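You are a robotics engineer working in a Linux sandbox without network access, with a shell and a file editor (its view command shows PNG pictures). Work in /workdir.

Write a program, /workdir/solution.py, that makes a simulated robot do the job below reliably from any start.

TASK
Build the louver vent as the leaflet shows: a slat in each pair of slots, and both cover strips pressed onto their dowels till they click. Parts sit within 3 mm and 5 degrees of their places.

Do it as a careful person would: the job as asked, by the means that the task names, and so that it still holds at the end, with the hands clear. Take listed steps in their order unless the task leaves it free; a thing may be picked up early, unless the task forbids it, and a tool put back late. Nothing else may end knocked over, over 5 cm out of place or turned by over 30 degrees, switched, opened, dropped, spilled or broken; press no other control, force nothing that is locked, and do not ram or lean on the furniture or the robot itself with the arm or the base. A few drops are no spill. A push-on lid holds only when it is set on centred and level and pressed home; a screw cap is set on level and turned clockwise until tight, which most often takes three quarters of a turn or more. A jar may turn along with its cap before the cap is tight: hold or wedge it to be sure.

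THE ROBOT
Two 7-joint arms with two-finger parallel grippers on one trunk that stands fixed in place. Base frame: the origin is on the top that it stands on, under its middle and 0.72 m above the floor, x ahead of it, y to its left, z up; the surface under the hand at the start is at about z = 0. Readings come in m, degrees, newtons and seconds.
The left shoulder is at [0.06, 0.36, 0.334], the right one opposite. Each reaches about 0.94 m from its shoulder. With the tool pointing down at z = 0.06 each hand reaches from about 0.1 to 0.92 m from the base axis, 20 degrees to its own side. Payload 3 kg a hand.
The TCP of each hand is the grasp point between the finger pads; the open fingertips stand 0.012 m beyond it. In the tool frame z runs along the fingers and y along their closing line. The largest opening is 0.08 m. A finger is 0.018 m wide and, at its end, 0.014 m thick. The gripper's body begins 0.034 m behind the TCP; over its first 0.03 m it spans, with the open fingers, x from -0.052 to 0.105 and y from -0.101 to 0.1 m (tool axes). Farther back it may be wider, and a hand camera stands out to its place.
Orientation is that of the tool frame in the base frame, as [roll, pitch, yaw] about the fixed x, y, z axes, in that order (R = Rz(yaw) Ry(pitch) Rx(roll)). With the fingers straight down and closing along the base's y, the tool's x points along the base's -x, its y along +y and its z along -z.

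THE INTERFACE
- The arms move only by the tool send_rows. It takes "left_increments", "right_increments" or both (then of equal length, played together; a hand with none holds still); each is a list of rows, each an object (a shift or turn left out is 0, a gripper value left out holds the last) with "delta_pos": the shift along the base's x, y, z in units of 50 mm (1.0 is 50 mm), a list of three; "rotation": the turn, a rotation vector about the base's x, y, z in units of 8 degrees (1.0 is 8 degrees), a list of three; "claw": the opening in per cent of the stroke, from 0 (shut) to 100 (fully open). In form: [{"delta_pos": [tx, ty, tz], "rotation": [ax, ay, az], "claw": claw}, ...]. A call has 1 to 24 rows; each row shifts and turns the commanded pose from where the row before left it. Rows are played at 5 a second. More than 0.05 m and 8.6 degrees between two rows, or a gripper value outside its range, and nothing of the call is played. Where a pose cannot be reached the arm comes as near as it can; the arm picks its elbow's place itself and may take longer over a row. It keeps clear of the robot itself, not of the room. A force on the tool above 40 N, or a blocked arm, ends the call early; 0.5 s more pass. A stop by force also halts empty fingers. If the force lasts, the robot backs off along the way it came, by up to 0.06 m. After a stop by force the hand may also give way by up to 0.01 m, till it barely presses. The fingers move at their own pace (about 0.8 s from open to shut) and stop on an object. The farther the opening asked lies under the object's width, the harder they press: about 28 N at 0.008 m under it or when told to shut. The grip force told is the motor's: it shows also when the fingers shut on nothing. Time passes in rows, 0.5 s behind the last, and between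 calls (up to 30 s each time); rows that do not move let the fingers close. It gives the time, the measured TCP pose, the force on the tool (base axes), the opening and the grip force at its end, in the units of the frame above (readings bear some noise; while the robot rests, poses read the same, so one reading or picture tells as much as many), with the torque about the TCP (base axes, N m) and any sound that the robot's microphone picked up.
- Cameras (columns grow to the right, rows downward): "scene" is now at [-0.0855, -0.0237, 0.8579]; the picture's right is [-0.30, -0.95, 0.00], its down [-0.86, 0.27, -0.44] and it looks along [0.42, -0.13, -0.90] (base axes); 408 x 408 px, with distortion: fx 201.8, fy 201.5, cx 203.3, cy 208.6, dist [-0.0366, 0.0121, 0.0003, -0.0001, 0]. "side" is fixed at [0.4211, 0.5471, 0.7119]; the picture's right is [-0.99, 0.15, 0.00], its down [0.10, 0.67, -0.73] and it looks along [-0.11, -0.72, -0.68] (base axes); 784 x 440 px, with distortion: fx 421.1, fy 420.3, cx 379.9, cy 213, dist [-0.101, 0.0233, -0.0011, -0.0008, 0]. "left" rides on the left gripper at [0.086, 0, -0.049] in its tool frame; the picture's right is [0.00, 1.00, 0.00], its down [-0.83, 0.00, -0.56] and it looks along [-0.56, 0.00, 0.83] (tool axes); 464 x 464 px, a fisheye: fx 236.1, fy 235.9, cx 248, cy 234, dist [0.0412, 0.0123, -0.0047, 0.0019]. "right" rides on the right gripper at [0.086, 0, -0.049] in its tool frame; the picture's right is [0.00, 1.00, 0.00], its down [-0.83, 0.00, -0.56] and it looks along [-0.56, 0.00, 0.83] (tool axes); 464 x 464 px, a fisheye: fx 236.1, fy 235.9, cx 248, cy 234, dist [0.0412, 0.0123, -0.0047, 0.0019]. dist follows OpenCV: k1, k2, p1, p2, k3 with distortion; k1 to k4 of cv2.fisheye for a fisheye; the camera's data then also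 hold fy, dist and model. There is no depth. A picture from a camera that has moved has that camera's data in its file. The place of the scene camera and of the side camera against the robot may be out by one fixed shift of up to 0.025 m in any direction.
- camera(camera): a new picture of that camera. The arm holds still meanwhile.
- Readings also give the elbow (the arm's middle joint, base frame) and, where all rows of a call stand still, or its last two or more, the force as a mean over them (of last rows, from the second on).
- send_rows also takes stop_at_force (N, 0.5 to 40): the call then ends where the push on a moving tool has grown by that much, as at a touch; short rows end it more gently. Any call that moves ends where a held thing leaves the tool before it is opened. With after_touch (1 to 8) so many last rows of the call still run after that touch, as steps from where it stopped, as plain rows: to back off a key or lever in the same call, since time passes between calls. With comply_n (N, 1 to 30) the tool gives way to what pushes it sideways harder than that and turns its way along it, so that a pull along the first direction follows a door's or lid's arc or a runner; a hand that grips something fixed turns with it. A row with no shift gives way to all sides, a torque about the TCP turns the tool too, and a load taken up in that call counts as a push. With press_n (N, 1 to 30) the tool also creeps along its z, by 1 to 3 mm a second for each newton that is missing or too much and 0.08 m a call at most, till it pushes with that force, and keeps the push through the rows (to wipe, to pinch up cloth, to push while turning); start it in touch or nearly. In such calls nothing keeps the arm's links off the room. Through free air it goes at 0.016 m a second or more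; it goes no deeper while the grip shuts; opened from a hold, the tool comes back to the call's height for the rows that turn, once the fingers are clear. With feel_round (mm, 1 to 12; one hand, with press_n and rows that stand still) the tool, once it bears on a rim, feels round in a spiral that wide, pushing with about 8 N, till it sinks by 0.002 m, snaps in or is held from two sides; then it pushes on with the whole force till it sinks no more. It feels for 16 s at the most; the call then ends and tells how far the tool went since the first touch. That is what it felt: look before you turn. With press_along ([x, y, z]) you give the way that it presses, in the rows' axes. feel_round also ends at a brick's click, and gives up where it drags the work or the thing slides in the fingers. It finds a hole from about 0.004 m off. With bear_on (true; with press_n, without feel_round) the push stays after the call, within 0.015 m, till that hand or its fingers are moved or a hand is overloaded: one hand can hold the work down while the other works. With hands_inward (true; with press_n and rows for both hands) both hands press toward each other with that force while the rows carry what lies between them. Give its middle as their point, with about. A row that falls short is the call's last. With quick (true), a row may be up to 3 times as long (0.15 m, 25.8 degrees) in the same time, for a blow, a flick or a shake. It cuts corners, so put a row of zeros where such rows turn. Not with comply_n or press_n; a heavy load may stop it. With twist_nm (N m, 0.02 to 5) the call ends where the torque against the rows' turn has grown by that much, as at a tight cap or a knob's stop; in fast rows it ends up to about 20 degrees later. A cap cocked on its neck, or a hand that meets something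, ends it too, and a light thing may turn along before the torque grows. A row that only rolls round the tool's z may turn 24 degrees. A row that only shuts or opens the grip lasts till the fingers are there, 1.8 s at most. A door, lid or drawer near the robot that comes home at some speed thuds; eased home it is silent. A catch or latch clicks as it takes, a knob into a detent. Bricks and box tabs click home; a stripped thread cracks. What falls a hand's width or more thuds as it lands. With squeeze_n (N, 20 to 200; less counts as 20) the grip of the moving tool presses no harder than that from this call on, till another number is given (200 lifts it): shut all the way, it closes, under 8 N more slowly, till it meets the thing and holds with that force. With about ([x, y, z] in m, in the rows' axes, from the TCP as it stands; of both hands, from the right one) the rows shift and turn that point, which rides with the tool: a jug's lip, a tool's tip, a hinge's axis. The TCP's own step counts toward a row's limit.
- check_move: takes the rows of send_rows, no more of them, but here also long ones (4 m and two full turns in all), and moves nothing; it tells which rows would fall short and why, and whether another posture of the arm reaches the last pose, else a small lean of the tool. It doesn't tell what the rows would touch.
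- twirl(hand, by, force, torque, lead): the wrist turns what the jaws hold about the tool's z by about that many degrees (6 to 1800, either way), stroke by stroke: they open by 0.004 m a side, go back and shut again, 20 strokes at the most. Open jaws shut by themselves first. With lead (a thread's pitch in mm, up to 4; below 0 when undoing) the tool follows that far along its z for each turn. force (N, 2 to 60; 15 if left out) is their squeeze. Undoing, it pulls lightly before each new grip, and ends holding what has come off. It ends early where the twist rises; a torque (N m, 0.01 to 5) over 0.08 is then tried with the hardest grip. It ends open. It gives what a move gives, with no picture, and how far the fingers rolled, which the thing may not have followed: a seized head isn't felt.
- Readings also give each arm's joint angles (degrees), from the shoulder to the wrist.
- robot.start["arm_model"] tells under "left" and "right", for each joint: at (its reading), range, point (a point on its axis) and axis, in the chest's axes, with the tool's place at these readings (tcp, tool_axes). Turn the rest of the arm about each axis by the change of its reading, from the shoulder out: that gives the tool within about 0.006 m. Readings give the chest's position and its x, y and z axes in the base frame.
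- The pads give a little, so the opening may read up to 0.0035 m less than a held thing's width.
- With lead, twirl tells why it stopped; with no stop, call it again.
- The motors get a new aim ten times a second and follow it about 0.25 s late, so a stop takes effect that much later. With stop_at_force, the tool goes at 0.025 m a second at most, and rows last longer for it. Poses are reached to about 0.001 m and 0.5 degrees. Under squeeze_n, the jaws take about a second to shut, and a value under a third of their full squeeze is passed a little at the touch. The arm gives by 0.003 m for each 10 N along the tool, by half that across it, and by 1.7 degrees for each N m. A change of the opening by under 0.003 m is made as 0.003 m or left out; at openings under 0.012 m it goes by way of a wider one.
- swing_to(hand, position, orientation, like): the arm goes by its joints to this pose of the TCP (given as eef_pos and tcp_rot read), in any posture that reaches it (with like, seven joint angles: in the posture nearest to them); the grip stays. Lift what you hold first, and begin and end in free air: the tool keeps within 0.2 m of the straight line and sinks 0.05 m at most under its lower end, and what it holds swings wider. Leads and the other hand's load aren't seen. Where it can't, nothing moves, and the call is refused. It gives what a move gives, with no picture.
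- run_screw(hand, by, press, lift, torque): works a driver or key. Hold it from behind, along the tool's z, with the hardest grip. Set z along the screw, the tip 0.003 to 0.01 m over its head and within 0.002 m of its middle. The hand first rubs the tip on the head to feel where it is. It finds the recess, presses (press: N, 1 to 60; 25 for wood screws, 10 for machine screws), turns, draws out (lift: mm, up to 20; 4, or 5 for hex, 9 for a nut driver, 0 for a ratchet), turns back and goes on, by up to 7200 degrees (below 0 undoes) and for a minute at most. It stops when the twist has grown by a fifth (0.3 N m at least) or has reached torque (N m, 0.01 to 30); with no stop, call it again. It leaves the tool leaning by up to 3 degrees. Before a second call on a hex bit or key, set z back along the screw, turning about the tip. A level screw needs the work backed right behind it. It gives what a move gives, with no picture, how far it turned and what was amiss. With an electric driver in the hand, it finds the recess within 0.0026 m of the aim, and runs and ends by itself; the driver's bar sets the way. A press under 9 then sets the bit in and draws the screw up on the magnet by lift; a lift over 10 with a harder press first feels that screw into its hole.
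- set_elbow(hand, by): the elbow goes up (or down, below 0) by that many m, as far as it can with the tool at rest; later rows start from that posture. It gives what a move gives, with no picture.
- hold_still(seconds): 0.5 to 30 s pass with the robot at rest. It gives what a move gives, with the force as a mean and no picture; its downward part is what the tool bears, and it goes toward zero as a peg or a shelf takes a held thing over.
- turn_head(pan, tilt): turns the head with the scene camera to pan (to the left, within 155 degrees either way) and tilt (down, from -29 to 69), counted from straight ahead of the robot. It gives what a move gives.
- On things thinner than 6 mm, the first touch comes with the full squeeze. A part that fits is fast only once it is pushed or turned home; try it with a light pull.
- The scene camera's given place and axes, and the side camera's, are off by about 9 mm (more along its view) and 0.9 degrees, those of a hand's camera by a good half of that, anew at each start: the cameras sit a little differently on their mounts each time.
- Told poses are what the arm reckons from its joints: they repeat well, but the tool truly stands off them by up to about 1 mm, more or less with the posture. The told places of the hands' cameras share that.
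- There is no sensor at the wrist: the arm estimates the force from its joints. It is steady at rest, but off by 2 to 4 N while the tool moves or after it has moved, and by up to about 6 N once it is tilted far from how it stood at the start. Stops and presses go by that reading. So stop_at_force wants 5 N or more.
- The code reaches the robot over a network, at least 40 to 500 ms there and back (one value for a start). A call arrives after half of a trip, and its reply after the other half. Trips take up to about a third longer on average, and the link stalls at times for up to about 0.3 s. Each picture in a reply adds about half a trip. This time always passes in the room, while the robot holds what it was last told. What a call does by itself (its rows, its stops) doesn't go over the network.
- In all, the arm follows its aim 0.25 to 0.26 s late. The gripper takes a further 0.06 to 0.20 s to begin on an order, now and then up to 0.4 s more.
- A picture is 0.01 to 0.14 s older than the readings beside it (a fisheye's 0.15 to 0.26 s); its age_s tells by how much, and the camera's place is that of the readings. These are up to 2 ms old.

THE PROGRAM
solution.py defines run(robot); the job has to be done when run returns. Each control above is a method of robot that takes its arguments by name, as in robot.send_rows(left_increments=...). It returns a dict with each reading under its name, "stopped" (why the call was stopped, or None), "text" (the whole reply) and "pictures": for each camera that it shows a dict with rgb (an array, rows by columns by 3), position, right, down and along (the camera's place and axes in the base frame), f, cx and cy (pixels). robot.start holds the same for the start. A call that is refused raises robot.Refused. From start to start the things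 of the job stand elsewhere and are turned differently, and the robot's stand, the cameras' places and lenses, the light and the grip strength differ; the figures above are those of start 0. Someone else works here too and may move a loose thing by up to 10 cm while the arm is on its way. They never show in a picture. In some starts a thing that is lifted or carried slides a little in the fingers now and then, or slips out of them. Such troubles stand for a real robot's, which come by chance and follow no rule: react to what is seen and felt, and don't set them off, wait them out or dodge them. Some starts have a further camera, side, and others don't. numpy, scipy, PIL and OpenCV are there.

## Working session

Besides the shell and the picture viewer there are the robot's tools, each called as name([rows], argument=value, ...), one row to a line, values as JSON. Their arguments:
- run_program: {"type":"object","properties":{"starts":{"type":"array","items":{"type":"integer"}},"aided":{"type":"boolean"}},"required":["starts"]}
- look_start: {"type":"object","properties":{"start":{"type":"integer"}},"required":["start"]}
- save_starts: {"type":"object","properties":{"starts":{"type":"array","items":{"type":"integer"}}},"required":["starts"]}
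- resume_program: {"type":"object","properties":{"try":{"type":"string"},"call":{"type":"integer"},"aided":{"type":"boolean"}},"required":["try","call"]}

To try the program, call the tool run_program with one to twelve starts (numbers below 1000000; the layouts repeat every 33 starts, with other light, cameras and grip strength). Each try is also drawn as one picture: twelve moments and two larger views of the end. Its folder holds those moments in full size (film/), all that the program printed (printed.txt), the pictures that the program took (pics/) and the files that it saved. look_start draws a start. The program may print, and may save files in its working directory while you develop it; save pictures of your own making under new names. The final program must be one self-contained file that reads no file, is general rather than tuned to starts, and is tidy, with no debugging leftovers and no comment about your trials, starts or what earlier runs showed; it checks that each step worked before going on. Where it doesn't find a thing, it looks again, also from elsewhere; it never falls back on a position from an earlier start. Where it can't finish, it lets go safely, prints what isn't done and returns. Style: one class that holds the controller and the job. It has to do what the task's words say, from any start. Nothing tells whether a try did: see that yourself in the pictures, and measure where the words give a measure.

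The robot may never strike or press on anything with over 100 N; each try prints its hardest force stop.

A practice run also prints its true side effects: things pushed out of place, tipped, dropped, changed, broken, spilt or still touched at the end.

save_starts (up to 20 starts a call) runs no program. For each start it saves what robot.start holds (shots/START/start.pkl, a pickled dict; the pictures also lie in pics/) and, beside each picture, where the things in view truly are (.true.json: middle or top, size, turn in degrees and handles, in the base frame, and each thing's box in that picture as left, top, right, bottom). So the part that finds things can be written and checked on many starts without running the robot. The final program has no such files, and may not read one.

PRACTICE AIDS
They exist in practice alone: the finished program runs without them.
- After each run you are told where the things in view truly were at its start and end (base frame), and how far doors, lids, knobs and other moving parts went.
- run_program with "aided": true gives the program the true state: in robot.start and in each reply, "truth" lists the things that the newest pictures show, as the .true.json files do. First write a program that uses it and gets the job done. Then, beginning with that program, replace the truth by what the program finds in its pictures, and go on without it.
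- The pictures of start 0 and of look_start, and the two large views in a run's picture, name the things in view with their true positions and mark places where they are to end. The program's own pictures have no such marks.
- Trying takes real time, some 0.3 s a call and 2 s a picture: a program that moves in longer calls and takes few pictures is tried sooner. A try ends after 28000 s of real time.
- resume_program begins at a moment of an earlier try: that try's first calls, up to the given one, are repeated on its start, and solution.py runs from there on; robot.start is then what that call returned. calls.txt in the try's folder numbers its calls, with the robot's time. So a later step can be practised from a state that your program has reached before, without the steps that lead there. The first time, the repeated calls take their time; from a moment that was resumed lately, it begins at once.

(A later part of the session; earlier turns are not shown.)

```bash
cd /workdir && cat src/30_arm.py
```

```text
class LouverJob:
    """Drives both arms and their cameras through the job."""

    def __init__(self, robot):
        self.robot = robot
        self.state = robot.start
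        self.aim = {hand: self.tool(hand) for hand in HANDS}
        self.arm = {hand: self.read_arm(hand) for hand in HANDS}
        self.mount = {hand: self.read_mount(hand) for hand in HANDS}
        self.parked, self.heard, self.bench_colour = {}, "", {}
        self.frame, self.frames, self.bench, self.leaflet = None, {}, None, None
        self.slats, self.strips, self.grooves, self.empty, self.covers = [], [], [], list(range(SLOTS)), []
        self.lost, self.put_off, self.barred, self.searched, self.tried = None, [], [], [], []
        self.chance = np.random.default_rng(0)

    # ---------------------------------------------------------------- the arms' reach

    def read_arm(self, hand):
        model, chest = self.state["arm_model"][hand], np.array(self.state["chest position"])
        axes, points = np.array(model["axis"]), np.array(model["point"]) + chest
        return SimpleNamespace(
            at=np.array(model["at"]), limits=np.array(model["range"]), points=points, shoulder=points[0],
            axes=axes / np.linalg.norm(axes, axis=1, keepdims=True),
            tool=rigid(np.array(model["tool_axes"]), model["tcp"] + chest))

    def read_mount(self, hand):
        picture = self.state["pictures"][hand]
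        camera = rigid([picture["right"], picture["down"], picture["along"]], picture["position"])
        return inv(self.tool(hand)) @ camera

    def forward(self, hand, joints):
        """The tool's pose and its Jacobian at these joint angles."""
        arm, pose, points, axes = self.arm[hand], np.eye(4), [], []
        turns = Rotation.from_rotvec(arm.axes * (joints - arm.at)[:, None], degrees=True).as_matrix()
        for point, axis, rotation in zip(arm.points, arm.axes, turns):
            points.append(carry(pose, point))
            axes.append(pose[:3, :3] @ axis)
            step = shift(*(point - rotation @ point))
            step[:3, :3] = rotation
            pose = pose @ step
        pose, axes = pose @ arm.tool, np.array(axes)
        return pose, np.vstack([np.cross(axes, pose[:3, 3] - points).T, 0.3 * axes.T])

    def posture(self, hand, pose):
        """The joint angles that reach a pose with the elbow upright, or None."""
        arm = self.arm[hand]
        joints = np.array([0.0, 10.0, 0.0, 125.0, 0.0, 45.0, 0.0])
        joints[0] = arm.axes[0, 2] * heading(pose[:3, 3] - arm.shoulder)
        start = self.forward(hand, joints)[0]
        joints[6] = -arm.axes[0, 2] * (heading(pose[:3, 0]) - heading(start[:3, 0]))
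        middle = arm.limits[6].mean()
        joints[6] = (joints[6] - middle + 180) % 360 - 180 + middle
        for _ in range(25):
            reached, jacobian = self.forward(hand, joints)
            move, rotation = between(reached, pose)
            error = np.r_[move, 0.3 * np.radians(rotation)]
            if np.linalg.norm(error) < 0.001:
                return joints
            jacobian[:, 2] = 0
            step = np.degrees(jacobian.T @ np.linalg.solve(jacobian @ jacobian.T + 1e-4 * np.eye(6), error))
            joints = joints + step / max(1.0, np.abs(step).max() / 20)
        return None

    def strain(self, hand, *poses):
        """0 for poses in easy reach, about 1 at the edge of it, infinite beyond it or against the robot."""
        worst, limits = 0.0, self.arm[hand].limits
        for pose in poses:
            body = carry(pose, BODY_POINTS)
            if (np.hypot(body[:, 0], body[:, 1]) < np.where(body[:, 2] < 0.09, 0.056, 0.03)).any():
                return math.inf
            if any((np.linalg.norm((body - arm.shoulder)[:, :2], axis=1) < 0.106).any() for arm in self.arm.values()):
                return math.inf
            joints = self.posture(hand, pose)
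            if joints is None:
                return math.inf
            room, wanted = np.minimum(joints - limits[:, 0], limits[:, 1] - joints), np.array([30, 20, 30, 14, 40, 30, 35])
            stretched, wrist_straight = (55 - joints[3]) / 30, (14 - joints[5]) / 20
            forearm = np.linspace(self.arm[hand].shoulder, carry(pose, (0, 0, -0.21)), 20)
            round_trunk = min(0.9, (0.13 - np.hypot(forearm[:, 0], forearm[:, 1]).min()) / 0.07)
            near_other = (0.25 - np.linalg.norm((forearm[-1] - self.arm[self.other(hand)].shoulder)[:2])) / 0.06
            worst = max(worst, np.max((wanted - room) / (0.85 * wanted)), stretched, wrist_straight, round_trunk, near_other)
        return worst if worst < 1 else math.inf

    # ---------------------------------------------------------------- moving

    def tool(self, hand):
        return shift(*self.state[hand + "_eef_pos"]) @ turn("xyz", self.state[hand + "_tcp_rot"])

    def opening(self, hand):
        return self.state[hand + "_opening"]

    def force(self, hand):
        return np.array(self.state[hand + "_contact_force"])

    @staticmethod
    def rows(start, poses, step, angle):
        rows = []
        for pose in poses:
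            move, rotation = between(start, pose)
            count = max(1, math.ceil(max(np.linalg.norm(move) / step, np.linalg.norm(rotation) / angle)))
            rows += [{"delta_pos": (move / count / 0.05).tolist(), "rotation": (rotation / count / 8).tolist()}
                     for _ in range(count)]
            start = pose
        return rows

    def note(self, reply):
        self.state = reply
        self.heard += str(reply.get("heard") or "")

    def send(self, hand, rows, **options):
        try:
            self.note(self.robot.send_rows(**{hand + "_increments": rows}, **options))
        except self.robot.Refused as reason:
            self.state = {**self.state, "stopped": str(reason)}

    def arrived(self, hand, aim):
        distance, rotation = apart(self.tool(hand), aim)
        there = not self.state["stopped"] and distance < 0.008 and rotation < 3
        self.aim[hand] = aim if there and "out of reach" not in self.state["text"] else self.tool(hand)
        self.parked.pop(hand, None)
        return there

    def move(self, hand, *poses, step=0.03, angle=7.5, **options):
        """Goes through the poses in straight lines; tells whether the last one was reached."""
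        rows = self.rows(self.aim[hand], poses, step, angle)
        for first in range(0, len(rows), 24):
            batch, aim = rows[first:first + 24], self.aim[hand]
            for row in batch:
                aim = stepped(aim, np.multiply(row["delta_pos"], 0.05), np.multiply(row["rotation"], 8))
            self.send(hand, batch, **options)
            if not self.arrived(hand, aim):
                return False
        return True

    def swing(self, hand, pose):
        """Goes to a pose by the joints, with the elbow upright."""
        joints = self.posture(hand, pose)
        if joints is None:
            return False
        orientation = Rotation.from_matrix(pose[:3, :3]).as_euler("xyz", degrees=True)
        try:
            self.note(self.robot.swing_to(
                hand=hand, position=pose[:3, 3].tolist(), orientation=orientation.tolist(), like=joints.tolist()))
        except self.robot.Refused:
            return False
        return self.arrived(hand, pose)

    def settle(self, hand, pose, tolerance=0.0004):
        """Goes to a pose in free air and trims it until the arm reads it; each try comes in along the tool."""
        aim = pose
        for _ in range(4):
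            self.move(hand, aim @ shift(z=-0.004), aim, aim, step=0.015)
            move, rotation = between(self.tool(hand), pose)
            blocked = np.linalg.norm(move) > 0.003
            if blocked or np.linalg.norm((move @ pose[:3, :3])[:2]) < tolerance and np.linalg.norm(rotation) < 0.2:
                break
            aim = stepped(aim, 0.7 * move, 0.7 * rotation)

    def grip(self, hand, opening):
        self.send(hand, [{"claw": opening / 0.0008}])

    @staticmethod
    def other(hand):
        return HANDS[1 - HANDS.index(hand)]

    def gate(self, hand, pose, height=SWING):
        """The pose above this one from which the hand moves clear of the parts, the trunk and the leaflet."""
        pose = at_height(pose, max(pose[2, 3], height))
        if self.frame is None or pose[2, 3] > 0.3:
            return pose
        beyond = (pose[:3, 3] - self.frame[:3, 3]) @ self.away()
        back = max(beyond, 0) if np.hypot(*pose[:2, 3]) > 0.25 else np.hypot(*pose[:2, 3]) - 0.25
        gate = shift(*-back * self.away()) @ pose
        return gate if self.strain(hand, gate) < math.inf else pose

    def away(self):
        """The direction across the frame that leads away from the robot."""
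        return self.frame[:3, 1] * np.sign(self.frame[:3, 1] @ self.frame[:3, 3])

    def withdraw(self, hand, height=SWING):
        here, gate = self.aim[hand], self.gate(hand, self.aim[hand], height)
        return apart(here, gate)[0] < 0.002 or self.move(hand, at_height(here, gate[2, 3]), gate)

    def travel(self, hand, goal):
        """Swings across the bench to a goal, with the other arm out of the way."""
        self.park(self.other(hand))
        self.withdraw(hand)
        gate = self.gate(hand, goal)
        if not self.swing(hand, gate):
            return False
        return apart(gate, goal)[0] < 0.001 or self.move(hand, at_height(goal, gate[2, 3]), goal)

    def sweep(self, hand, grip, goal):
        """Takes a held part straight to a goal; it turns about its own middle, the way round that the wrist can follow."""
        start, joints = self.aim[hand] @ grip, self.posture(hand, goal @ inv(grip))
        if joints is None:
            return False
        change, yaw = joints - self.state[hand + "_joint angles"], heading(goal[:, 0]) - heading(start[:, 0])
        yaw += 360 * round((self.arm[hand].axes[0, 2] * (change[0] - change[6]) - yaw) / 360)
        move, tilt = between(start, stepped(goal, 0, (0, 0, -yaw)))
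        shares = np.linspace(0, 1, 2 + int(abs(yaw) / 21))[1:]
        return self.move(hand, *(stepped(stepped(start, t * move, t * tilt), 0, (0, 0, t * yaw)) @ inv(grip) for t in shares))

    def bring(self, plan, *places):
        """Carries the held part low over the places and down to the last one; tells whether it got there."""
        hand, tool = plan.hand, inv(plan.grip)
        self.park(self.other(hand))
        if not self.withdraw(hand, CARRY):
            return False
        if all(self.sweep(hand, plan.grip, raised(place, max(CARRY - (place @ tool)[2, 3], 0))) for place in places):
            return apart(self.aim[hand], places[-1] @ tool)[0] < 0.001 or self.move(hand, places[-1] @ tool)
        return plan.size != STRIP and self.opening(hand) > 0.003 and self.travel(hand, places[-1] @ tool)

    def bear(self, hand, rows, force, **options):
        """Pushes down with a force through the rows."""
        self.send(hand, rows, press_n=force, press_along=[0, 0, -1], **options)
        self.aim[hand] = self.tool(hand)

    def lift_off(self, hand):
        """Takes the push away and lifts the hand clear."""
        for _ in range(2):
            self.move(hand, raised(self.aim[hand], 0.03), step=0.035)
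            self.aim[hand] = self.tool(hand)
            if not self.state["stopped"]:
                break

    def park(self, hand, height=PARK):
        """Raises a hand in front of its shoulder, out of the other's way."""
        if self.parked.get(hand) != height:
            x, y, _ = self.arm[hand].shoulder
            pose = shift(x + 0.28, y, height) @ DOWN @ turn("y", 20)
            self.withdraw(hand)
            if self.swing(hand, pose) or self.move(hand, raised(self.aim[hand], 0.15)) and self.swing(hand, pose):
                self.parked[hand] = height
```

```bash
cd /workdir && cat src/40_vision.py
```

```text
    # ---------------------------------------------------------------- pictures

    def look(self, hand):
        """A new picture from a hand, once that has stood still for longer than a picture is old."""
        self.send(hand, [{}])
        picture = self.robot.camera(camera=hand)["pictures"][hand]
        return self.develop(hand, picture, self.tool(hand), self.opening(hand))

    def develop(self, hand, picture, tool, opening):
        """Maps of how red (like the bench), brown (like a slat) and light a picture is, and of what the hand leaves in sight."""
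        view = SimpleNamespace(hand=hand, tool=tool, lens=picture, rgb=picture["rgb"].astype(np.float32))
        rows, columns = np.indices(view.rgb.shape[:2])
        across, down = (columns - picture["cx"]) / picture["f"], (rows - picture["cy"]) / picture["fy"]
        view.clear = ((np.hypot(across, down) < 1.07) & (down < 0.70 - 0.23 * across ** 2)).astype(np.uint8)
        for side in (-1, 1):
            for near, far, top, bottom in ((0.0, 0.016, -0.007, 0.012), (0.008, 0.029, -0.040, -0.006)):
                corners = list(itertools.product((-0.01, 0.01), side * (opening / 2 + np.array([near, far])), (top, bottom)))
                self.hide(view, carry(tool, corners))
        r, g, b = np.log(cv2.GaussianBlur(view.rgb, (0, 0), 0.7) + 6).transpose(2, 0, 1)
        red, brown = r - 2 * g + b, g - b
        if hand not in self.bench_colour:
            bench = (view.clear > 0) & (red > np.percentile(red[view.clear > 0], 75))
            self.bench_colour[hand] = np.median(red[bench]), np.median(brown[bench])
        bench_red, bench_brown = self.bench_colour[hand]
        view.red, view.brown, view.light = 1 + (red - bench_red) / 0.45, (brown - bench_brown) / 0.35, g
        view.tone = np.dstack([0.5 * view.red, 0.7 * view.brown, view.light])
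        return view

    def hide(self, view, corners):
        outline = cv2.convexHull(np.round(self.project(view, corners)).astype(np.int32))
        cv2.fillConvexPoly(view.clear, outline, 0)
        cv2.polylines(view.clear, [outline], True, 0, 5)

    def camera(self, view):
        return view.tool @ self.mount[view.hand]

    def project(self, view, points, camera=None):
        local = carry(inv(self.camera(view) if camera is None else camera), points)
        radius = np.hypot(local[..., 0], local[..., 1]) + 1e-12
        angle, lens = np.arctan2(radius, local[..., 2]), view.lens
        bent = angle * np.polyval([*lens["dist"][::-1], 1], np.minimum(angle, 1.4) ** 2)
        return local[..., :2] * (bent / radius)[..., None] * (lens["f"], lens["fy"]) + (lens["cx"], lens["cy"])

    @staticmethod
    def sample(image, pixels):
        pixels = pixels.astype(np.float32)
        return cv2.remap(image, pixels[..., 0], pixels[..., 1], cv2.INTER_LINEAR)

    # ---------------------------------------------------------------- finding things by their colours

    def overhead(self, views, centre, size, cell):
        """The views' maps laid out on a level square round a centre; the nearest camera counts most."""
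        steps = (np.arange(size) - (size - 1) / 2) * cell
        points = centre + np.stack([*np.meshgrid(steps, steps), np.zeros((size, size))], axis=-1)
        total, weights = 0, 1e-9
        for view in views:
            pixels = self.project(view, points)
            distance = np.linalg.norm(points - self.camera(view)[:3, 3], axis=-1, keepdims=True)
            weight = self.sample(view.clear, pixels)[..., None] * distance ** -12
            yellow = (cv2.blur(view.brown, (3, 3)) > 1.25) & (view.light > np.median(view.light))
            brown = np.clip(view.brown, 0, 1) * (1 - cv2.dilate(yellow.astype(np.uint8), np.ones((7, 7))))
            maps = [np.clip(view.red, 0, 1), brown, view.light, np.ones_like(view.red)]
            total, weights = total + weight * self.sample(np.dstack(maps), pixels), weights + weight
        return (total / weights).astype(np.float32)

    def search(self, views, centre, reach, cell, angles, score, least, size):
        """Slides and turns a pattern of patches over the overhead maps; gives its best places as (score, pose), apart by size."""
        inner, margin = 2 * round(reach / cell) + 1, round((size[0] / 2 + 0.04) / cell)
        count = inner + 2 * margin
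        maps, middle, found = self.overhead(views, centre, count, cell), (count - 1) / 2, []
        for angle in angles:
            turned = cv2.warpAffine(maps, cv2.getRotationMatrix2D((middle, middle), angle, 1), (count, count))

            @functools.cache
            def means(length, width):
                sums = cv2.split(cv2.blur(turned, tuple(2 * int(side / cell / 2) + 1 for side in (length, width))))
                return [total / (sums[3] + 1e-3) for total in sums[:3]] + [sums[3]]

            def patch(length, width, along=0.0, across=0.0):
                row, column = margin + round(across / cell), margin + round(along / cell)
                red, brown, light, seen = (mean[row:row + inner, column:column + inner] for mean in means(length, width))
                return SimpleNamespace(red=red, brown=brown, light=light, seen=seen)

            scores = score(patch)
            for row, column in np.argwhere((scores > least) & (scores == cv2.dilate(scores, np.ones((7, 7))))) + margin:
                if math.hypot(row - middle, column - middle) * cell < reach:
                    place = shift(*centre) @ turn("z", angle) @ shift((column - middle) * cell, (row - middle) * cell)
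                    found.append((float(scores[row - margin, column - margin]), place))
        kept = []
        for value, place in sorted(found, key=lambda item: -item[0]):
            if not any((np.abs(carry(inv(other), place[:3, 3])[:2]) < size).all() for _, other in kept):
                kept.append((value, place))
        return kept

    @staticmethod
    def frame_score(patch):
        sides = [patch(0.32, 0.028, across=s * 0.098) for s in (-1, 1)] + [patch(0.028, 0.18, along=s * 0.168) for s in (-1, 1)]
        inside = patch(0.26, 0.12)
        return inside.red - np.max([side.red + 1 - side.seen for side in sides], axis=0) - np.mean([side.red for side in sides], axis=0)

    @staticmethod
    def leaflet_score(patch):
        third, end = LEAFLET[1] / 3, LEAFLET[1] / 2
        foot = [patch(third, 0.02, along, 0.012).light - patch(third, 0.008, along, -0.008).light for along in (-third, 0, third)]
        ends = [patch(0.02, 0.02, s * (end - 0.015), 0.012).light - patch(0.02, 0.02, s * (end + 0.018), 0.012).light for s in (-1, 1)]
        return np.mean(np.minimum(foot, 1), axis=0) + np.mean(np.minimum(ends, 1), axis=0)

    @staticmethod
    def stand_score(patch):
        parts = [patch(0.07, 0.045, along, across) for along in (-0.035, 0.035) for across in (-0.022, 0.022)]
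        return np.min([np.minimum(part.brown, 1 - part.red) * part.seen for part in parts], axis=0)

    @staticmethod
    def strip_score(patch):
        def step(inner, outer):
            return np.clip(inner.light - outer.light, -0.6, 0.6) * np.minimum(inner.seen, outer.seen)

        thirds = []
        for along in (-0.105, 0.0, 0.105):
            top = patch(0.105, 0.021, along)
            sides = [step(top, patch(0.105, 0.004, along, s * 0.019)) for s in (-1, 1)]
            thirds.append((np.min(sides, axis=0) + np.mean(sides, axis=0)) / 2 - 0.5 * top.brown - top.red)
        ends = [step(patch(0.012, 0.018, s * 0.152), patch(0.012, 0.018, s * 0.169)) for s in (-1, 1)]
        return (np.min(thirds, axis=0) + np.mean(thirds, axis=0)) / 2 + 0.3 * np.sum(ends, axis=0)

    @staticmethod
    def slat_score(patch):
        def wood(p):
            return np.exp(p.light) * p.brown

        top = patch(0.15, 0.004)
        level = wood(top) + 5
        ridge = [1 - wood(patch(0.15, 0.002, across=s * 0.006)) / level for s in (-1, 1)]
        tips = [(wood(patch(0.008, 0.004, s * 0.072)) - wood(patch(0.008, 0.004, s * 0.084))) / level for s in (-1, 1)]
        brown = np.min([patch(0.05, 0.004, along).brown for along in (-0.05, 0.0, 0.05)], axis=0)
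        return np.minimum(brown, 0.8) * (np.min(ridge, axis=0) + np.mean(ridge, axis=0) + np.clip(tips, -1, 1).mean(axis=0))

    @staticmethod
    def lying_score(size, patch):
        def step(inner, outer):
            return np.minimum(np.abs(inner.light - outer.light) + np.abs(inner.brown - outer.brown) + outer.red - inner.red, 0.6)

        x, y = size[0] / 2, size[1] / 2
        steps = [step(*(patch(0.6 * x, 0.004, along * x, s * (y + gap)) for gap in (-0.006, 0.005)))
                 for along in (-0.65, 0, 0.65) for s in (-1, 1)]
        steps += [step(*(patch(0.004, y, s * (x + gap)) for gap in (-0.01, 0.008))) for s in (-1, 1)]
        middle = patch(1.8 * x, y)
        off_colour = np.maximum(0.6 - middle.brown if size == FLAT else middle.brown - 0.3, 0)
        return (np.mean(steps, axis=0) - middle.red - off_colour) * middle.seen

    # ---------------------------------------------------------------- measuring things by their edges

    @staticmethod
    def edge(start, end, count, inward):
        """Points of a straight edge, each with the edge's direction and the side on which the part lies."""
        start, along = np.array(start, float), np.subtract(end, start)
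        return [(start + along * (i + 0.5) / count, along / np.linalg.norm(along), inward) for i in range(count)]

    def frame_edges(self):
        (x_out, y_out), (x_in, y_in), z, edges = FRAME_OUT, FRAME_IN, FRAME_TOP, []
        for s in (-1, 1):
            edges += self.edge((s * x_out, -y_out, z), (s * x_out, y_out, z), 30, (-s, 0, 0))
            edges += self.edge((-x_out, s * y_out, z), (x_out, s * y_out, z), 50, (0, -s, 0))
            edges += self.edge((s * x_in, -y_in, z), (s * x_in, y_in, z), 25, (s, 0, 0))
            for slot in range(SLOTS):
                high = FIRST_MOUTH - slot * SLOT_PITCH + MOUTH / 2
                low = high - MOUTH
                edges += self.edge((low - 0.002, s * y_in, z), (high - SLOT_PITCH + 0.002, s * y_in, z), 4, (0, s, 0))
                edges += self.edge((low + 0.0015, s * SLOT_BACK, z), (low + 0.005, s * SLOT_BACK, z), 2, (0, s, 0))
                for x, side in ((low, -1), (high, 1)):
                    edges += self.edge((x, s * (y_in + 0.002), z), (x, s * (SLOT_BACK - 0.002), z), 2, (side, 0, 0))
        return np.array(edges)

    def strip_edges(self):
        x, y, edges = STRIP[0] / 2, STRIP[1] / 2, []
        for s in (-1, 1):
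            edges += self.edge((-x, s * y, 0), (x, s * y, 0), 60, (0, -s, 0))
        for angle in np.linspace(0, 2 * np.pi, 24, endpoint=False):
            out = np.array([math.cos(angle), math.sin(angle), 0])
            edges.append((HOLE / 2 * out + (DOWEL_X, 0, 0), (-out[1], out[0], 0), out))
        return np.array(edges)

    def outline(self, view, pose, size, counts=(12, 50)):
        """The outline of a chamfered part, as a view shows it at this pose."""
        eye, edges = carry(inv(pose), self.camera(view)[:3, 3]), []
        for (axis, count), s in itertools.product(enumerate(counts), (-1, 1)):
            half, out, along = size[axis] / 2, s * np.eye(3)[axis], np.eye(3)[1 - axis] * (size[1 - axis] / 2 - CHAMFER)
            corners = (half - CHAMFER, 0), (half, CHAMFER), (half, size[2] - CHAMFER), (half - CHAMFER, size[2])
            reach, depth = max(corners, key=lambda corner: math.atan2(corner[0] - eye @ out, corner[1] - eye[2]))
            middle = reach * out + (0, 0, depth)
            edges += self.edge(middle - along, middle + along, count, -out)
        return np.array(edges)

    def near_outline(self, view, pose, size):
        """The outline of a part without the end that lies away from the camera."""
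        edges = self.outline(view, pose, size)
        return edges[edges[:, 2, 0] <= 0]

    def contrast(self, view, poses, edges, reach):
        """How much the colour changes within reach (pixels) across each edge point, for each of many poses."""
        points, along = (edges[:, k] @ poses[:, :3, :3].transpose(0, 2, 1) for k in (0, 1))
        points = points + poses[:, None, :3, 3]
        at = self.project(view, points)
        normals = (self.project(view, points + 1e-4 * along) - at)[..., ::-1] * (1, -1)
        normals *= reach / (np.linalg.norm(normals, axis=2, keepdims=True) + 1e-12)
        change = self.sample(view.tone, at + normals) - self.sample(view.tone, at - normals)
        return np.linalg.norm(change, axis=2) * self.sample(view.clear, at)

    def trace(self, view, image, pixels, normals, spans):
        """How far along its normal from each pixel the image steps up most, and whether it does so clearly."""
        steps = np.arange(-2 * math.ceil(spans.max()) - 7, 2 * math.ceil(spans.max()) + 8) / 2
        line, sideways = pixels[:, None] + steps[:, None] * normals[:, None], (normals[:, ::-1] * (1, -1))[:, None]

        def rise(picture):
            profile = sum(self.sample(picture, line + k * sideways) for k in (-1, 0, 1)) / 3
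            return profile[:, 4:] - profile[:, :-4]

        kind, colour, steps = rise(image), np.linalg.norm(rise(view.rgb), axis=2), steps[2:-2]
        clear = self.sample(view.clear, line)[:, 2:-2]
        best = np.argmax(kind * clear * np.exp(-(steps / spans[:, None]) ** 4), axis=1)
        colour = colour * (np.abs(steps - steps[best][:, None]) < 2.1)
        weight = np.maximum(colour - 0.6 * colour.max(axis=1, keepdims=True), 0) + 1e-9
        return (weight * steps).sum(axis=1) / weight.sum(axis=1), kind[np.arange(len(best)), best] > 0.06

    def fit(self, views, edges, channel, pose, doubt, mount_doubt=(0, 0)):
        """Moves a pose, by about its doubt (3 shifts, 3 turns), till the edges lie on steps of a channel in the views.

        Gives the pose, the change of the camera's mount and the share of the edges in sight that were met:
        of those along the model or of those across it, whichever is less.
        """
        scale = np.r_[doubt[:3], np.radians(doubt[3:]), [mount_doubt[0]] * 3, [math.radians(mount_doubt[1])] * 3]
        change, met = np.zeros(12), 0.0

        def pixels(view, points, values):
            return self.project(view, carry(pose @ nudge((values * scale)[:6]), points), self.camera(view) @ nudge((values * scale)[6:]))

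        for trust in (1.0, 0.7, 0.45, 0.3, 0.15, 0.07, 0.0, 0.0):
            found = []
            for view in views:
                points, along, inward = edges[self.sample(view.clear, pixels(view, edges[:, 0], change)[None])[0] > 0].transpose(1, 0, 2)
                if not len(points):
                    continue
                at = pixels(view, points, change)
                normals = (pixels(view, points + 1e-4 * along, change) - at)[:, ::-1] * (1, -1)
                normals *= np.sign(((pixels(view, points + 1e-4 * inward, change) - at) * normals).sum(axis=1, keepdims=True))
                normals /= np.linalg.norm(normals, axis=1, keepdims=True) + 1e-12
                slopes = np.stack([((pixels(view, points, change + 0.01 * unit) - at) * normals).sum(axis=1) * 100 for unit in np.eye(12)], axis=1)
                spans = np.minimum(2.5 + 2.5 * trust * np.linalg.norm(slopes, axis=1), 70)
                misses, good = self.trace(view, channel[0] * view.brown + channel[1] * view.light, at, normals, spans)
                found.append(np.column_stack([slopes, misses, spans, good, np.abs(inward[:, 0]) > 0.5]))
            if not found:
                break
            table = np.concatenate(found)
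            slopes, (misses, spans, good, across), step = table[:, :12], table[:, 12:].T, np.zeros(12)
            for _ in range(8):
                weights = 0.1 * good / ((spans / 8) ** 2 + (misses - slopes @ step) ** 2)
                step = np.linalg.solve(slopes.T * weights @ slopes + np.eye(12), slopes.T * weights @ misses - change)
            hits = good * (np.abs(misses - slopes @ step) < 0.9)
            change, met = change + step, min(hits @ group / max(group.sum(), 6) for group in (across, 1 - across))
        return SimpleNamespace(pose=pose @ nudge((change * scale)[:6]), met=met, mount=nudge((change * scale)[6:]))

    def likeness(self, views, poses, size, reach):
        """How well each of many like poses of a lying part agrees with the views: steps all round it, plain wood within."""
        face = np.array(list(itertools.product(np.linspace(-0.47, 0.47, 9) * size[0], np.array([-0.38, 0, 0.38]) * size[1], [0])))
        points, scores = face @ poses[:, :3, :3].transpose(0, 2, 1) + poses[:, None, :3, 3], []
        for view in views:
            edges, pixels = self.outline(view, poses[0], size, (4, 12)), self.project(view, points)
            seen = self.sample(view.clear, self.project(view, carry(poses[0], edges[:, 0]))[None]).reshape(-1, 4).all(axis=1)
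            if seen.sum() < 5:
                continue
            steps = np.minimum(self.contrast(view, poses, edges, reach), 0.6).reshape(len(poses), -1, 4).mean(axis=2)[:, seen]
            tones = self.sample(view.tone, pixels[:, self.sample(view.clear, pixels[:1])[0] > 0])
            uneven = np.linalg.norm((tones - np.median(tones, axis=1, keepdims=True)) * (1, 1, 0.5), axis=2)
            red, brown = tones[..., 0] / 0.5, tones[..., 1] / 0.7
            off_colour = np.maximum(red - 0.3, 0) + np.maximum(0.5 - brown if size == FLAT else brown - 0.35, 0)
            scores.append(steps.mean(axis=1) + 0.5 * steps.min(axis=1) - (uneven + off_colour).mean(axis=1))
        sunk = np.minimum(points[..., 2].min(axis=1) - size[2] / 2, 0)
        return sum(scores) / max(len(scores), 2) + 50 * sunk

    def climb(self, views, size, pose):
        """The likest pose of a lying part near a rough one, as (likeness, pose), by ever finer random trials."""
        poses = pose[None]
        for spread in np.geomspace(1, 0.04, 12):
            steps = self.chance.normal(size=(250, 6)) * spread * (0.006, 0.004, 0.01, 0.3, 0.015 / size[0], 0.005 / size[0])
            trials = np.concatenate([poses, poses[self.chance.integers(len(poses), size=len(steps))] @ nudge(steps)])
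            scores = self.likeness(views, trials, size, 1.2 + 4 * spread)
            poses = trials[np.argsort(-scores)[:12]]
        return float(scores.max()), poses[0]
```

```bash
cd /workdir && sed -n 1,370p src/50_job.py
```

```text
    # ---------------------------------------------------------------- knowing the bench

    def survey(self):
        """Pictures of the whole bench from both raised hands."""
        for hand in HANDS * 2:
            self.park(hand, SURVEY)
        return [self.look(hand) for hand in HANDS]

    def second_look(self, hand):
        """A picture of the bench from over its middle."""
        self.travel(hand, shift(0.36, self.arm[hand].shoulder[1] / 4, 0.42) @ DOWN @ turn("y", 20))
        return self.look(hand)

    def find_frame(self, views):
        for hand in (None, *HANDS):
            if hand:
                views = [self.second_look(hand)]
            for _, place in self.search(views, (0.35, 0, 0.025), 0.5, 0.005, range(0, 180, 4), self.frame_score, 0.45, (0.3, 0.2)):
                return at_height(place, 0)
        raise RuntimeError("the frame was not found")

    def know_frame(self, views=None):
        """Finds the frame and measures it with each hand, unless its place is known."""
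        if not self.frames:
            self.frame = self.find_frame(views or self.survey())
            for hand in HANDS * 3:
                if hand not in self.frames:
                    self.calibrate(hand)
        if not self.frames:
            raise RuntimeError("the frame could not be measured")

    def calibrate(self, hand):
        """Measures the frame, and how the camera sits on the hand, from several sides."""
        ahead = shift(*self.frame[:3, 3]) @ turn("z", heading(self.away()))
        side, views = np.sign(self.arm[hand].shoulder[1]), []
        for x, y, z, yaw, roll in ((0, 0, 0.24, 0, 0), (0, 0.05, 0.14, -40, 0), (0, -0.05, 0.14, 40, 0), (0, 0.07, 0.125, 0, -25)):
            pose = ahead @ shift(x, side * y, z) @ turn("z", side * yaw + self.chance.uniform(-5, 5)) @ turn("x", side * roll) @ DOWN @ turn("y", 10)
            if self.strain(hand, pose) < math.inf and self.travel(hand, pose):
                views.append(self.look(hand))
        angles, mount = heading(self.frame[:, 0]) + np.arange(-6, 7), self.mount[hand]
        found = views and self.search(views[:1], carry(self.frame, (0, 0, 0.025)), 0.05, 0.002, angles, self.frame_score, 0.3, (0.3, 0.2))
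        if found:
            fit = max((self.align(views, mount, at_height(found[0][1], 0) @ turn("z", flip)) for flip in (0, 180)), key=lambda f: f.met)
            self.mount[hand] = fit.mount if fit.met > 0.72 else mount
            if fit.met > 0.72:
                self.frame = self.frames[hand] = fit.pose

    def align(self, views, mount, place):
        """Fits the frame from a rough place, and the camera's mount along with it."""
        hand, edges = views[0].hand, self.frame_edges()
        self.mount[hand] = mount
        sight = carry(place, (0, 0, FRAME_TOP)) - self.camera(views[0])[:3, 3]
        starts = [shift(*(0.004 * self.away() - depth * sight / sight[2])) @ place for depth in np.arange(-0.02, 0.031, 0.005)]
        fit = max((self.fit(views[:1], edges, PALE, start, (0.004, 0.004, 0.004, 0.7, 0.7, 1)) for start in starts), key=lambda f: f.met)
        self.mount[hand] = inv(views[0].tool) @ raised(self.camera(views[0]), -fit.pose[2, 3])
        for doubt in (0.003, 0.001):
            level = shift(*fit.pose[:2, 3]) @ turn("z", heading(fit.pose[:, 0]))
            fit = self.fit(views, edges, PALE, level, (doubt, doubt, 0.0001, 0.02, 0.02, 100 * doubt), (doubt, 170 * doubt))
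            fit.mount = self.mount[hand] = self.mount[hand] @ fit.mount
        return fit

    def outline_bench(self, views):
        """Finds the bench's outline and the middle of the leaflet's foot, whose x leads away from the robot."""
        behind, angle = self.frame[:3, 3] + 0.15 * self.away(), heading(self.away())
        found = self.search(views, behind, 0.2, 0.004, angle - np.arange(78, 103, 1.5), self.leaflet_score, 0.9, (LEAFLET[1], LEAFLET[0]))
        self.leaflet = found[0][1] @ turn("z", 90) if found else shift(*behind) @ turn("z", angle)
        size, cell, centre = 201, 0.01, np.array([0.35, 0.0, 0.0])
        red = (self.overhead(views, centre, size, cell)[..., 0] > 0.6).astype(np.uint8)
        patches = cv2.findContours(cv2.morphologyEx(red, cv2.MORPH_OPEN, np.ones((3, 3))), cv2.RETR_EXTERNAL, cv2.CHAIN_APPROX_NONE)[0]
        points = np.concatenate([patch for patch in patches if cv2.contourArea(patch) > 100])
        self.bench = ((cv2.convexHull(points) - (size - 1) / 2) * cell + centre[:2]).astype(np.float32)

    def on_bench(self, pose):
        """Whether a place is on the bench, and neither on the frame nor on or behind the leaflet."""
        on_frame = (np.abs(carry(inv(self.frame), pose[:3, 3])[:2]) < (0.2, 0.13)).all()
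        return not on_frame and self.in_sight(pose) and cv2.pointPolygonTest(self.bench, tuple(pose[:2, 3]), True) > 0.02

    def in_sight(self, pose):
        """Whether a place is not covered by the leaflet, as the robot sees it."""
        x, y, _ = carry(inv(self.leaflet), pose[:3, 3])
        return x < -0.01 or abs(y) > LEAFLET[1] / 2 + 0.02 + 0.6 * x

    def list_slats(self, views):
        """Finds the stands, and the slats in each of them with the help of a closer picture."""
        stands = self.search(views, (0.35, 0, 0.035), 0.7, 0.008, range(0, 180, 15), self.stand_score, 0.15, (0.14, 0.14))
        self.slats = []
        for stand in [stand for _, stand in stands if self.on_bench(stand)][:2]:
            centre = at_height(stand, SLAT_TOP)[:3, 3]
            close = self.look_round(centre, [(*self.chance.uniform(-0.015, 0.015, 2), 0.22)])
            least = 0.8 if close else 0.5
            for _, place in self.search(views + close, centre, 0.15, 0.0015, range(0, 180, 3), self.slat_score, least, (0.13, 0.025)):
                if self.on_bench(place) and all(apart(place, known)[0] > 0.025 for known in self.slats):
                    self.slats.append(place @ DOWN)
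        self.grooves += [slat for slat in self.slats if all(apart(slat, groove)[0] > 0.02 for groove in self.grooves)]

    def list_strips(self, views):
        found = self.search(views, (0.3, 0, STRIP[2]), 0.7, 0.004, range(0, 180, 2), self.strip_score, 0.7, (0.3, 0.024))
        self.strips = [place @ DOWN for _, place in found if self.on_bench(place)][:2 - len(self.covers)]

    def search_again(self, parts, lister):
        """Lists parts anew if none is known, from the raised hands and then from over the middle."""
        for hand in (None, *HANDS):
            if not parts():
                lister([self.second_look(hand)] if hand else self.survey())
        return bool(parts())

    def sheets(self):
        """The leaflet's two sides, as boxes (pose, size)."""
        return [(self.leaflet @ shift(x) @ turn("y", lean), (0, *LEAFLET[1:])) for x, lean in ((0, 20), (LEAFLET[0], -20))]

    def solids(self):
        """All that is known to stand on the bench, as boxes (pose, size)."""
        top, (x_out, y_out), (x_in, y_in) = raised(self.frame, FRAME_TOP) @ DOWN, FRAME_OUT, FRAME_IN
        boxes = self.sheets() + [(top @ shift(x, y, -DOWEL[2]), DOWEL) for x in (-DOWEL_X, DOWEL_X) for y in (-DOWEL_Y, DOWEL_Y)]
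        for s in (-1, 1):
            boxes += [(top @ shift(0, s * (y_in + y_out) / 2), (2 * x_out, y_out - y_in, FRAME_TOP)),
                      (top @ shift(s * (x_in + x_out) / 2), (x_out - x_in, 2 * y_in, FRAME_TOP)),
                      (top @ shift(0, s * (y_out + 0.012), 0.016), (2 * x_out + 0.048, 0.024, 0.02)),
                      (top @ shift(s * (x_out + 0.012), 0, 0.016), (0.024, 2 * y_out, 0.02))]
        boxes += [(at_height(groove, z), (0.1, width, z)) for groove in self.grooves for width, z in ((0.04, 0.012), (0.018, 0.024))]
        return boxes + [(slat, SLAT) for slat in self.slats + self.slats_in()] + [(strip, STRIP) for strip in self.strips + self.covers]

    @staticmethod
    def obstacles(part, boxes):
        """Points of the bench and of the boxes that are near a part, without that part itself."""
        points = np.concatenate([block(pose, size) for pose, size in [(shift(*part[:2, 3]), (0.3, 0.3, 0)), *boxes] if pose is not part])
        return points[np.linalg.norm(points - part[:3, 3], axis=1) < 0.26]

    @staticmethod
    def clearance(tool, size, points):
        """The least gap between the points and the hand, as that comes in along its z and shuts on a part."""
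        x, y, z = carry(inv(tool), points).T
        boxes = [(-0.034, 0.034, -1, 0.101, -0.034), (-0.052, 0.105, -1, 0.03, -0.034)]
        boxes += [(-0.009, 0.009, 0.58 * size[1], OPENING[size] / 2 + thickness, reach)
                  for thickness, reach in ((0.0145, FINGERTIP - 0.005), (0.022, -0.006), (0.029, -0.016))]
        return min(np.max([left - x, x - right, inner - np.abs(y), np.abs(y) - outer, z - reach], axis=0).min()
                   for left, right, inner, outer, reach in boxes)

    # ---------------------------------------------------------------- taking a part

    def choose(self, parts, size, places):
        """The easiest way to bring one of the parts to its place: which hand, and where on the part it grips."""
        options, best = [], SimpleNamespace(cost=math.inf)
        for part in parts:
            boxes, room = (self.sheets(), 0.013) if parts is self.slats else (self.solids(), 0.003)
            points = self.obstacles(part, boxes)
            for (rank, grip), flip in itertools.product(GRIPS[size], (0, 180)):
                grasp = part @ turn("z", flip) @ inv(grip)
                gap = self.clearance(grasp, size, points)
                for hand in self.frames if gap > -0.001 else ():
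                    misses = [apart(pose, grasp) for tried, pose in self.barred if tried == hand]
                    effort = rank + 400 * max(room - gap, 0) + 0.2 * (hand in self.parked)
                    effort += sum(2 * (distance < 0.006 and rotation < 5) + 0.4 * (distance < 0.08) for distance, rotation in misses)
                    options += [SimpleNamespace(cost=effort + extra + np.dot(apart(grasp @ grip, place), (2, 1 / 150)),
                                                hand=hand, part=part, size=size, grip=grip, grasp=grasp, place=place, groove=None)
                                for extra, place in places(grip, part)]
        for option in sorted(options, key=lambda item: item.cost):
            for pose in (option.grasp, option.place @ inv(option.grip)):
                if option.cost < best.cost:
                    option.cost += self.strain(option.hand, pose, at_height(pose, max(pose[2, 3], SWING)))
            if option.cost < best.cost:
                best = option
        return best if best.cost < math.inf else None

    def holds(self, hand, size):
        return abs(self.opening(hand) - size[1] + 0.001) < 0.003

    def fetch(self, plan, locate=None):
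        """Goes over the planned part, measures it if a way to do so is given, and takes it; tells whether it is held."""
        hand, part = plan.hand, plan.grasp @ plan.grip
        self.barred.append((hand, plan.grasp))
        self.grip(hand, OPENING[plan.size])
        if not self.travel(hand, shift(*-HOVER[plan.size] * part[:3, 2]) @ plan.grasp):
            return False
        if locate and (part := locate(self.look(hand), part)) is None:
            return False
        plan.grasp = part @ inv(plan.grip)
        if not self.take(plan):
            return False
        self.barred, self.tried = [], []
        return True

    def take(self, plan):
        """Comes down on a part, shuts the fingers and lifts it; lets go again if it is not held."""
        hand, size, grasp, back = plan.hand, plan.size, plan.grasp, -plan.part[:3, 2]
        hover, near = shift(*HOVER[size] * back) @ grasp, shift(*0.021 * back) @ grasp
        if self.move(hand, hover) and self.move(hand, near, step=0.005, stop_at_force=10):
            self.settle(hand, near, 0.001)
            self.move(hand, shift(*-0.021 * back) @ self.aim[hand], step=0.005, stop_at_force=10)
        if apart(self.tool(hand), grasp)[0] < 0.0055:
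            self.grip(hand, 0)
            out = shift(*0.035 * (self.frame[:3, 0] + self.frame[:3, 2])) if self.dips(size, plan.part) else shift(z=0.02)
            if self.holds(hand, size) and self.move(hand, out @ self.aim[hand], step=0.005, stop_at_force=10):
                return True
            self.grip(hand, OPENING[size])
        self.move(hand, shift(*0.03 * back) @ self.aim[hand], step=0.015)
        return False

    def dips(self, size, pose):
        """Whether a part reaches down into a slot, so that it can only be drawn out along that."""
        x, y, z = np.abs(carry(inv(self.frame), block(pose, size))).T
        return ((x < FRAME_IN[0]) & (np.abs(y - FRAME_IN[1] - 0.006) < 0.004) & (z < FRAME_TOP - 0.003)).any()

    def measure_held(self, view, size, grip):
        """How a part sits in the fingers; it may have slid, and swung down if it is held off its middle."""
        def measure(pose):
            for doubt in ((0.002, 0.0005, 0.003, 0.3, 0.7 + 50 * abs(grip[0, 3]), 0.4), (0.001, 0.0003, 0.002, 0.2, 0.7, 0.2)):
                edges, channel = (self.strip_edges(), LIGHT) if size == STRIP else (self.near_outline(view, pose, size), BROWN)
                fit = self.fit([view], edges, channel, pose, doubt)
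                pose = fit.pose
            return fit

        fit = measure(view.tool @ grip)
        if fit.met < (0.5 if size == SLAT else 0.7):
            pitches = (0,) if size == SLAT else np.array([0, 6, 12, 20]) * -np.sign(grip[0, 3])
            slides = itertools.product(pitches, (0, -0.007, 0.007), (0, 0.005, -0.005))
            fit = max((measure(view.tool @ turn("y", pitch) @ grip @ shift(x, 0, z)) for pitch, x, z in slides), key=lambda f: f.met)
        return fit

    def measure_frame(self, view):
        """The frame's pose in a close view; if it is not there, what was known of its place is dropped."""
        known = self.frames.get(view.hand, self.frame)
        for cover in self.covers:
            self.hide_part(view, cover, STRIP)
        fit = self.fit([view], self.frame_edges(), PALE, known, (0.0015, 0.0015, 0.001, 0.25, 0.25, 0.3))
        if fit.met < 0.15:
            self.frames = {}
            return None
        return fit.pose if fit.met > 0.4 else known

    def hide_part(self, view, pose, size):
        cuts = np.linspace(-size[0] / 2, size[0] / 2, 13)
        for ends in zip(cuts, cuts[1:]):
            self.hide(view, carry(pose, list(itertools.product(ends, (-size[1] / 2, size[1] / 2), (0, size[2])))))

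    def present(self, plan, stage):
        """Shows the held part at stage(grip) until a picture confirms how it sits in the fingers; gives that picture."""
        for _ in range(4):
            view = self.holds(plan.hand, plan.size) and self.look(plan.hand)
            if not self.holds(plan.hand, plan.size):
                break
            fit, before = self.measure_held(view, plan.size, plan.grip), plan.grip
            if fit.met > 0.35:
                plan.grip = inv(view.tool) @ fit.pose
                distance, rotation = apart(plan.grip, before)
                if distance < 0.006 and rotation < 3:
                    self.hide_part(view, fit.pose, plan.size)
                    return view
            self.move(plan.hand, stage(plan.grip) @ shift(0, *self.chance.uniform(-0.003, 0, 2)) @ inv(plan.grip), step=0.01)
        return None

    def shelves(self, size, grip):
        """Where a held part can be put down on the frame: a strip along its middle, a slat on the near rail."""
        place = shift(*-0.0875 * (size != STRIP) * self.away()) @ raised(self.frame, FRAME_TOP + size[2])
        roll = math.degrees(math.atan2(-grip[1, 2], grip[1, 1]))
        return [place @ turn("z", flip) @ DOWN @ turn("x", roll) for flip in (0, 180)]

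    def lay_down(self, plan):
        """Puts a part that is still held down to be taken anew, and notes where to look for it."""
        hand, tool = plan.hand, inv(plan.grip)
        if self.opening(hand) > 0.003:
            places = self.shelves(plan.size, plan.grip) if plan.groove is None else [plan.groove]
            rest = min(places, key=lambda place: self.strain(hand, place @ tool) + apart(place @ tool, self.aim[hand])[1] / 150)
            if self.bring(plan, raised(rest, 0.035)):
                self.settle(hand, self.aim[hand])
        if self.opening(hand) > 0.003:
            self.move(hand, at_height(self.aim[hand], FINGERTIP), step=0.004, stop_at_force=7)
            self.grip(hand, OPENING[plan.size])
        self.lost = self.tool(hand) @ plan.grip

    # ---------------------------------------------------------------- a part that has got away

    def look_round(self, centre, spots=((0, 0, 0.22), (0, 0.11, 0.16), (-0.09, 0, 0.16), (0, -0.11, 0.16))):
        """Pictures of a place from spots over it; by default from above and from three sides."""
        ahead, views = shift(*centre[:2]) @ turn("z", heading(self.away())), []
        beyond = max((centre - self.frame[:3, 3]) @ self.away(), 0)
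        poses = [ahead @ shift(0.06 - beyond + x, y, z) @ DOWN @ turn("y", 20) for x, y, z in spots]
        hand = min(self.frames, key=lambda h: sum(min(self.strain(h, pose), 3) for pose in poses) + (h in self.parked))
        self.withdraw(hand)
        self.grip(hand, 0.08)
        for pose in poses:
            if self.strain(hand, pose) < math.inf and self.travel(hand, pose):
                views.append(self.look(hand))
        return views

    @staticmethod
    def as_flat(slat):
        """The pose of a slat by one of its faces instead of by its upper edge."""
        return slat @ shift(0, SLAT[1] / 2, SLAT[2] / 2) @ turn("x", 90)

    @staticmethod
    def as_upright(flat):
        """The pose of a leaning or standing slat by its upper edge instead of by one of its faces."""
        return flat @ shift(z=FLAT[2] / 2) @ turn("x", math.copysign(90, flat[2, 1])) @ shift(z=-SLAT[2] / 2)

    @staticmethod
    def coincide(size, a, b, reach):
        """Whether two poses of a lying part are parallel and within a reach along its length, width and height."""
        offset = inv(a @ shift(z=size[2] / 2)) @ b @ shift(z=size[2] / 2)
        return (np.abs(offset[:3, 3]) < reach).all() and abs(offset[0, 0]) > 0.99

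    def berths(self):
        """The empty slots and grooves that a slat may fall into."""
        grooves = [groove for groove in self.grooves if all(apart(groove, slat)[0] > 0.02 for slat in self.slats)]
        return [self.home(self.frame, slot) for slot in self.empty] + grooves

    def berth_of(self, flat):
        """The index of the berth that a slat at this pose stands in, or None."""
        for index, berth in enumerate(map(self.as_flat, self.berths())):
            reach = (0.006, 0.009, 0.004) if index < len(self.empty) else (0.02, 0.009, 0.009)
            if self.coincide(FLAT, berth, flat, reach) and abs(berth[:3, 2] @ flat[:3, 2]) > 0.95:
                return index
        return None

    def accounted_for(self, size, pose):
        """Whether a part at this pose is one that waits where it is known to or is in its place already."""
        if size == STRIP:
            return any(self.coincide(STRIP, strip, pose, (0.06, 0.012, 0.008)) for strip in self.covers + self.strips)
        return any(self.coincide(FLAT, self.as_flat(slat), pose, (0.04, 0.013, 0.011)) for slat in self.slats + self.slats_in())

    def buried(self, size, pose):
        """Whether a part at this pose would pass through other things."""
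        core = block(pose @ shift(z=size[2] / 2), (size[0], size[1] - size[2], 0))
        inside = [(np.abs(carry(inv(box @ shift(z=extent[2] / 2)), core)) < np.divide(extent, 2) - 0.001).all(axis=1)
                  for box, extent in self.solids()]
        return np.any(inside, axis=0).mean() > 0.095

    @staticmethod
    def levelled(size, pose):
        """A pose that is nearly flat on the bench or on the frame, made exactly so."""
        x, y, z = carry(pose, (0, 0, size[2] / 2))
        for floor in (0, FRAME_TOP):
            if abs(z - floor - size[2] / 2) < 0.003 and pose[2, 2] < -0.97 and abs(pose[2, 0]) < 0.05:
                return shift(x, y, floor + size[2]) @ turn("z", heading(pose[:, 0])) @ turn("x", 180)
        return pose

    def attempts(self, size, pose):
        return sum(self.coincide(size, tried, pose, (0.01, 0.01, 0.01)) for tried in self.tried)

    def merit(self, size, likeness, pose):
        """How far a pose is believed to be that of the missing part."""
        if size == FLAT and self.berth_of(pose) is not None:
            return likeness * 1.25
        if self.accounted_for(size, pose) or self.buried(size, pose):
            return 0
        return likeness - 0.05 * self.attempts(size, pose)

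    def find_stray(self, size, expected):
        """The pose of a slat or strip that lies astray near an expected one, or None."""
        centre, seeds = expected[:3, 3], [expected]
        views, score = self.look_round(centre), functools.partial(self.lying_score, size)
        if len(views) > 1:
            for view, z in itertools.product(views[::2], (0.008, 0.028, 0.048)):
                found = self.search([view], (*centre[:2], z), 0.17, 0.002, range(0, 180, 3), score, 0.1, (0.85 * size[0], 0.008))
                seeds += [place @ DOWN for _, place in found[:5]]
            for z in (SLAT[2], SLAT_TOP, FRAME_TOP + SLAT[2]) if size == FLAT else ():
                found = self.search(views[:1], (*centre[:2], z), 0.12, 0.0015, range(0, 180, 3), self.slat_score, 0.42, (0.13, 0.012))
                standing = [self.as_flat(place @ DOWN) for _, place in found]
                seeds += [pose for pose in standing if not self.accounted_for(FLAT, pose)][:2]
            seeds += [self.as_flat(berth) for berth in self.berths() if size == FLAT and apart(berth, expected)[0] < 0.22]
            fits = [self.climb(views, size, seed) for seed in seeds]
            merit, pose = max(((self.merit(size, *fit), fit[1]) for fit in fits), key=lambda item: item[0])
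            if merit > 0.25:
                return self.levelled(size, pose)
        self.searched.append(centre)
        return None

    def suspect_place(self, size):
        """The likeliest place on the whole bench for a missing part, among those not searched yet."""
```

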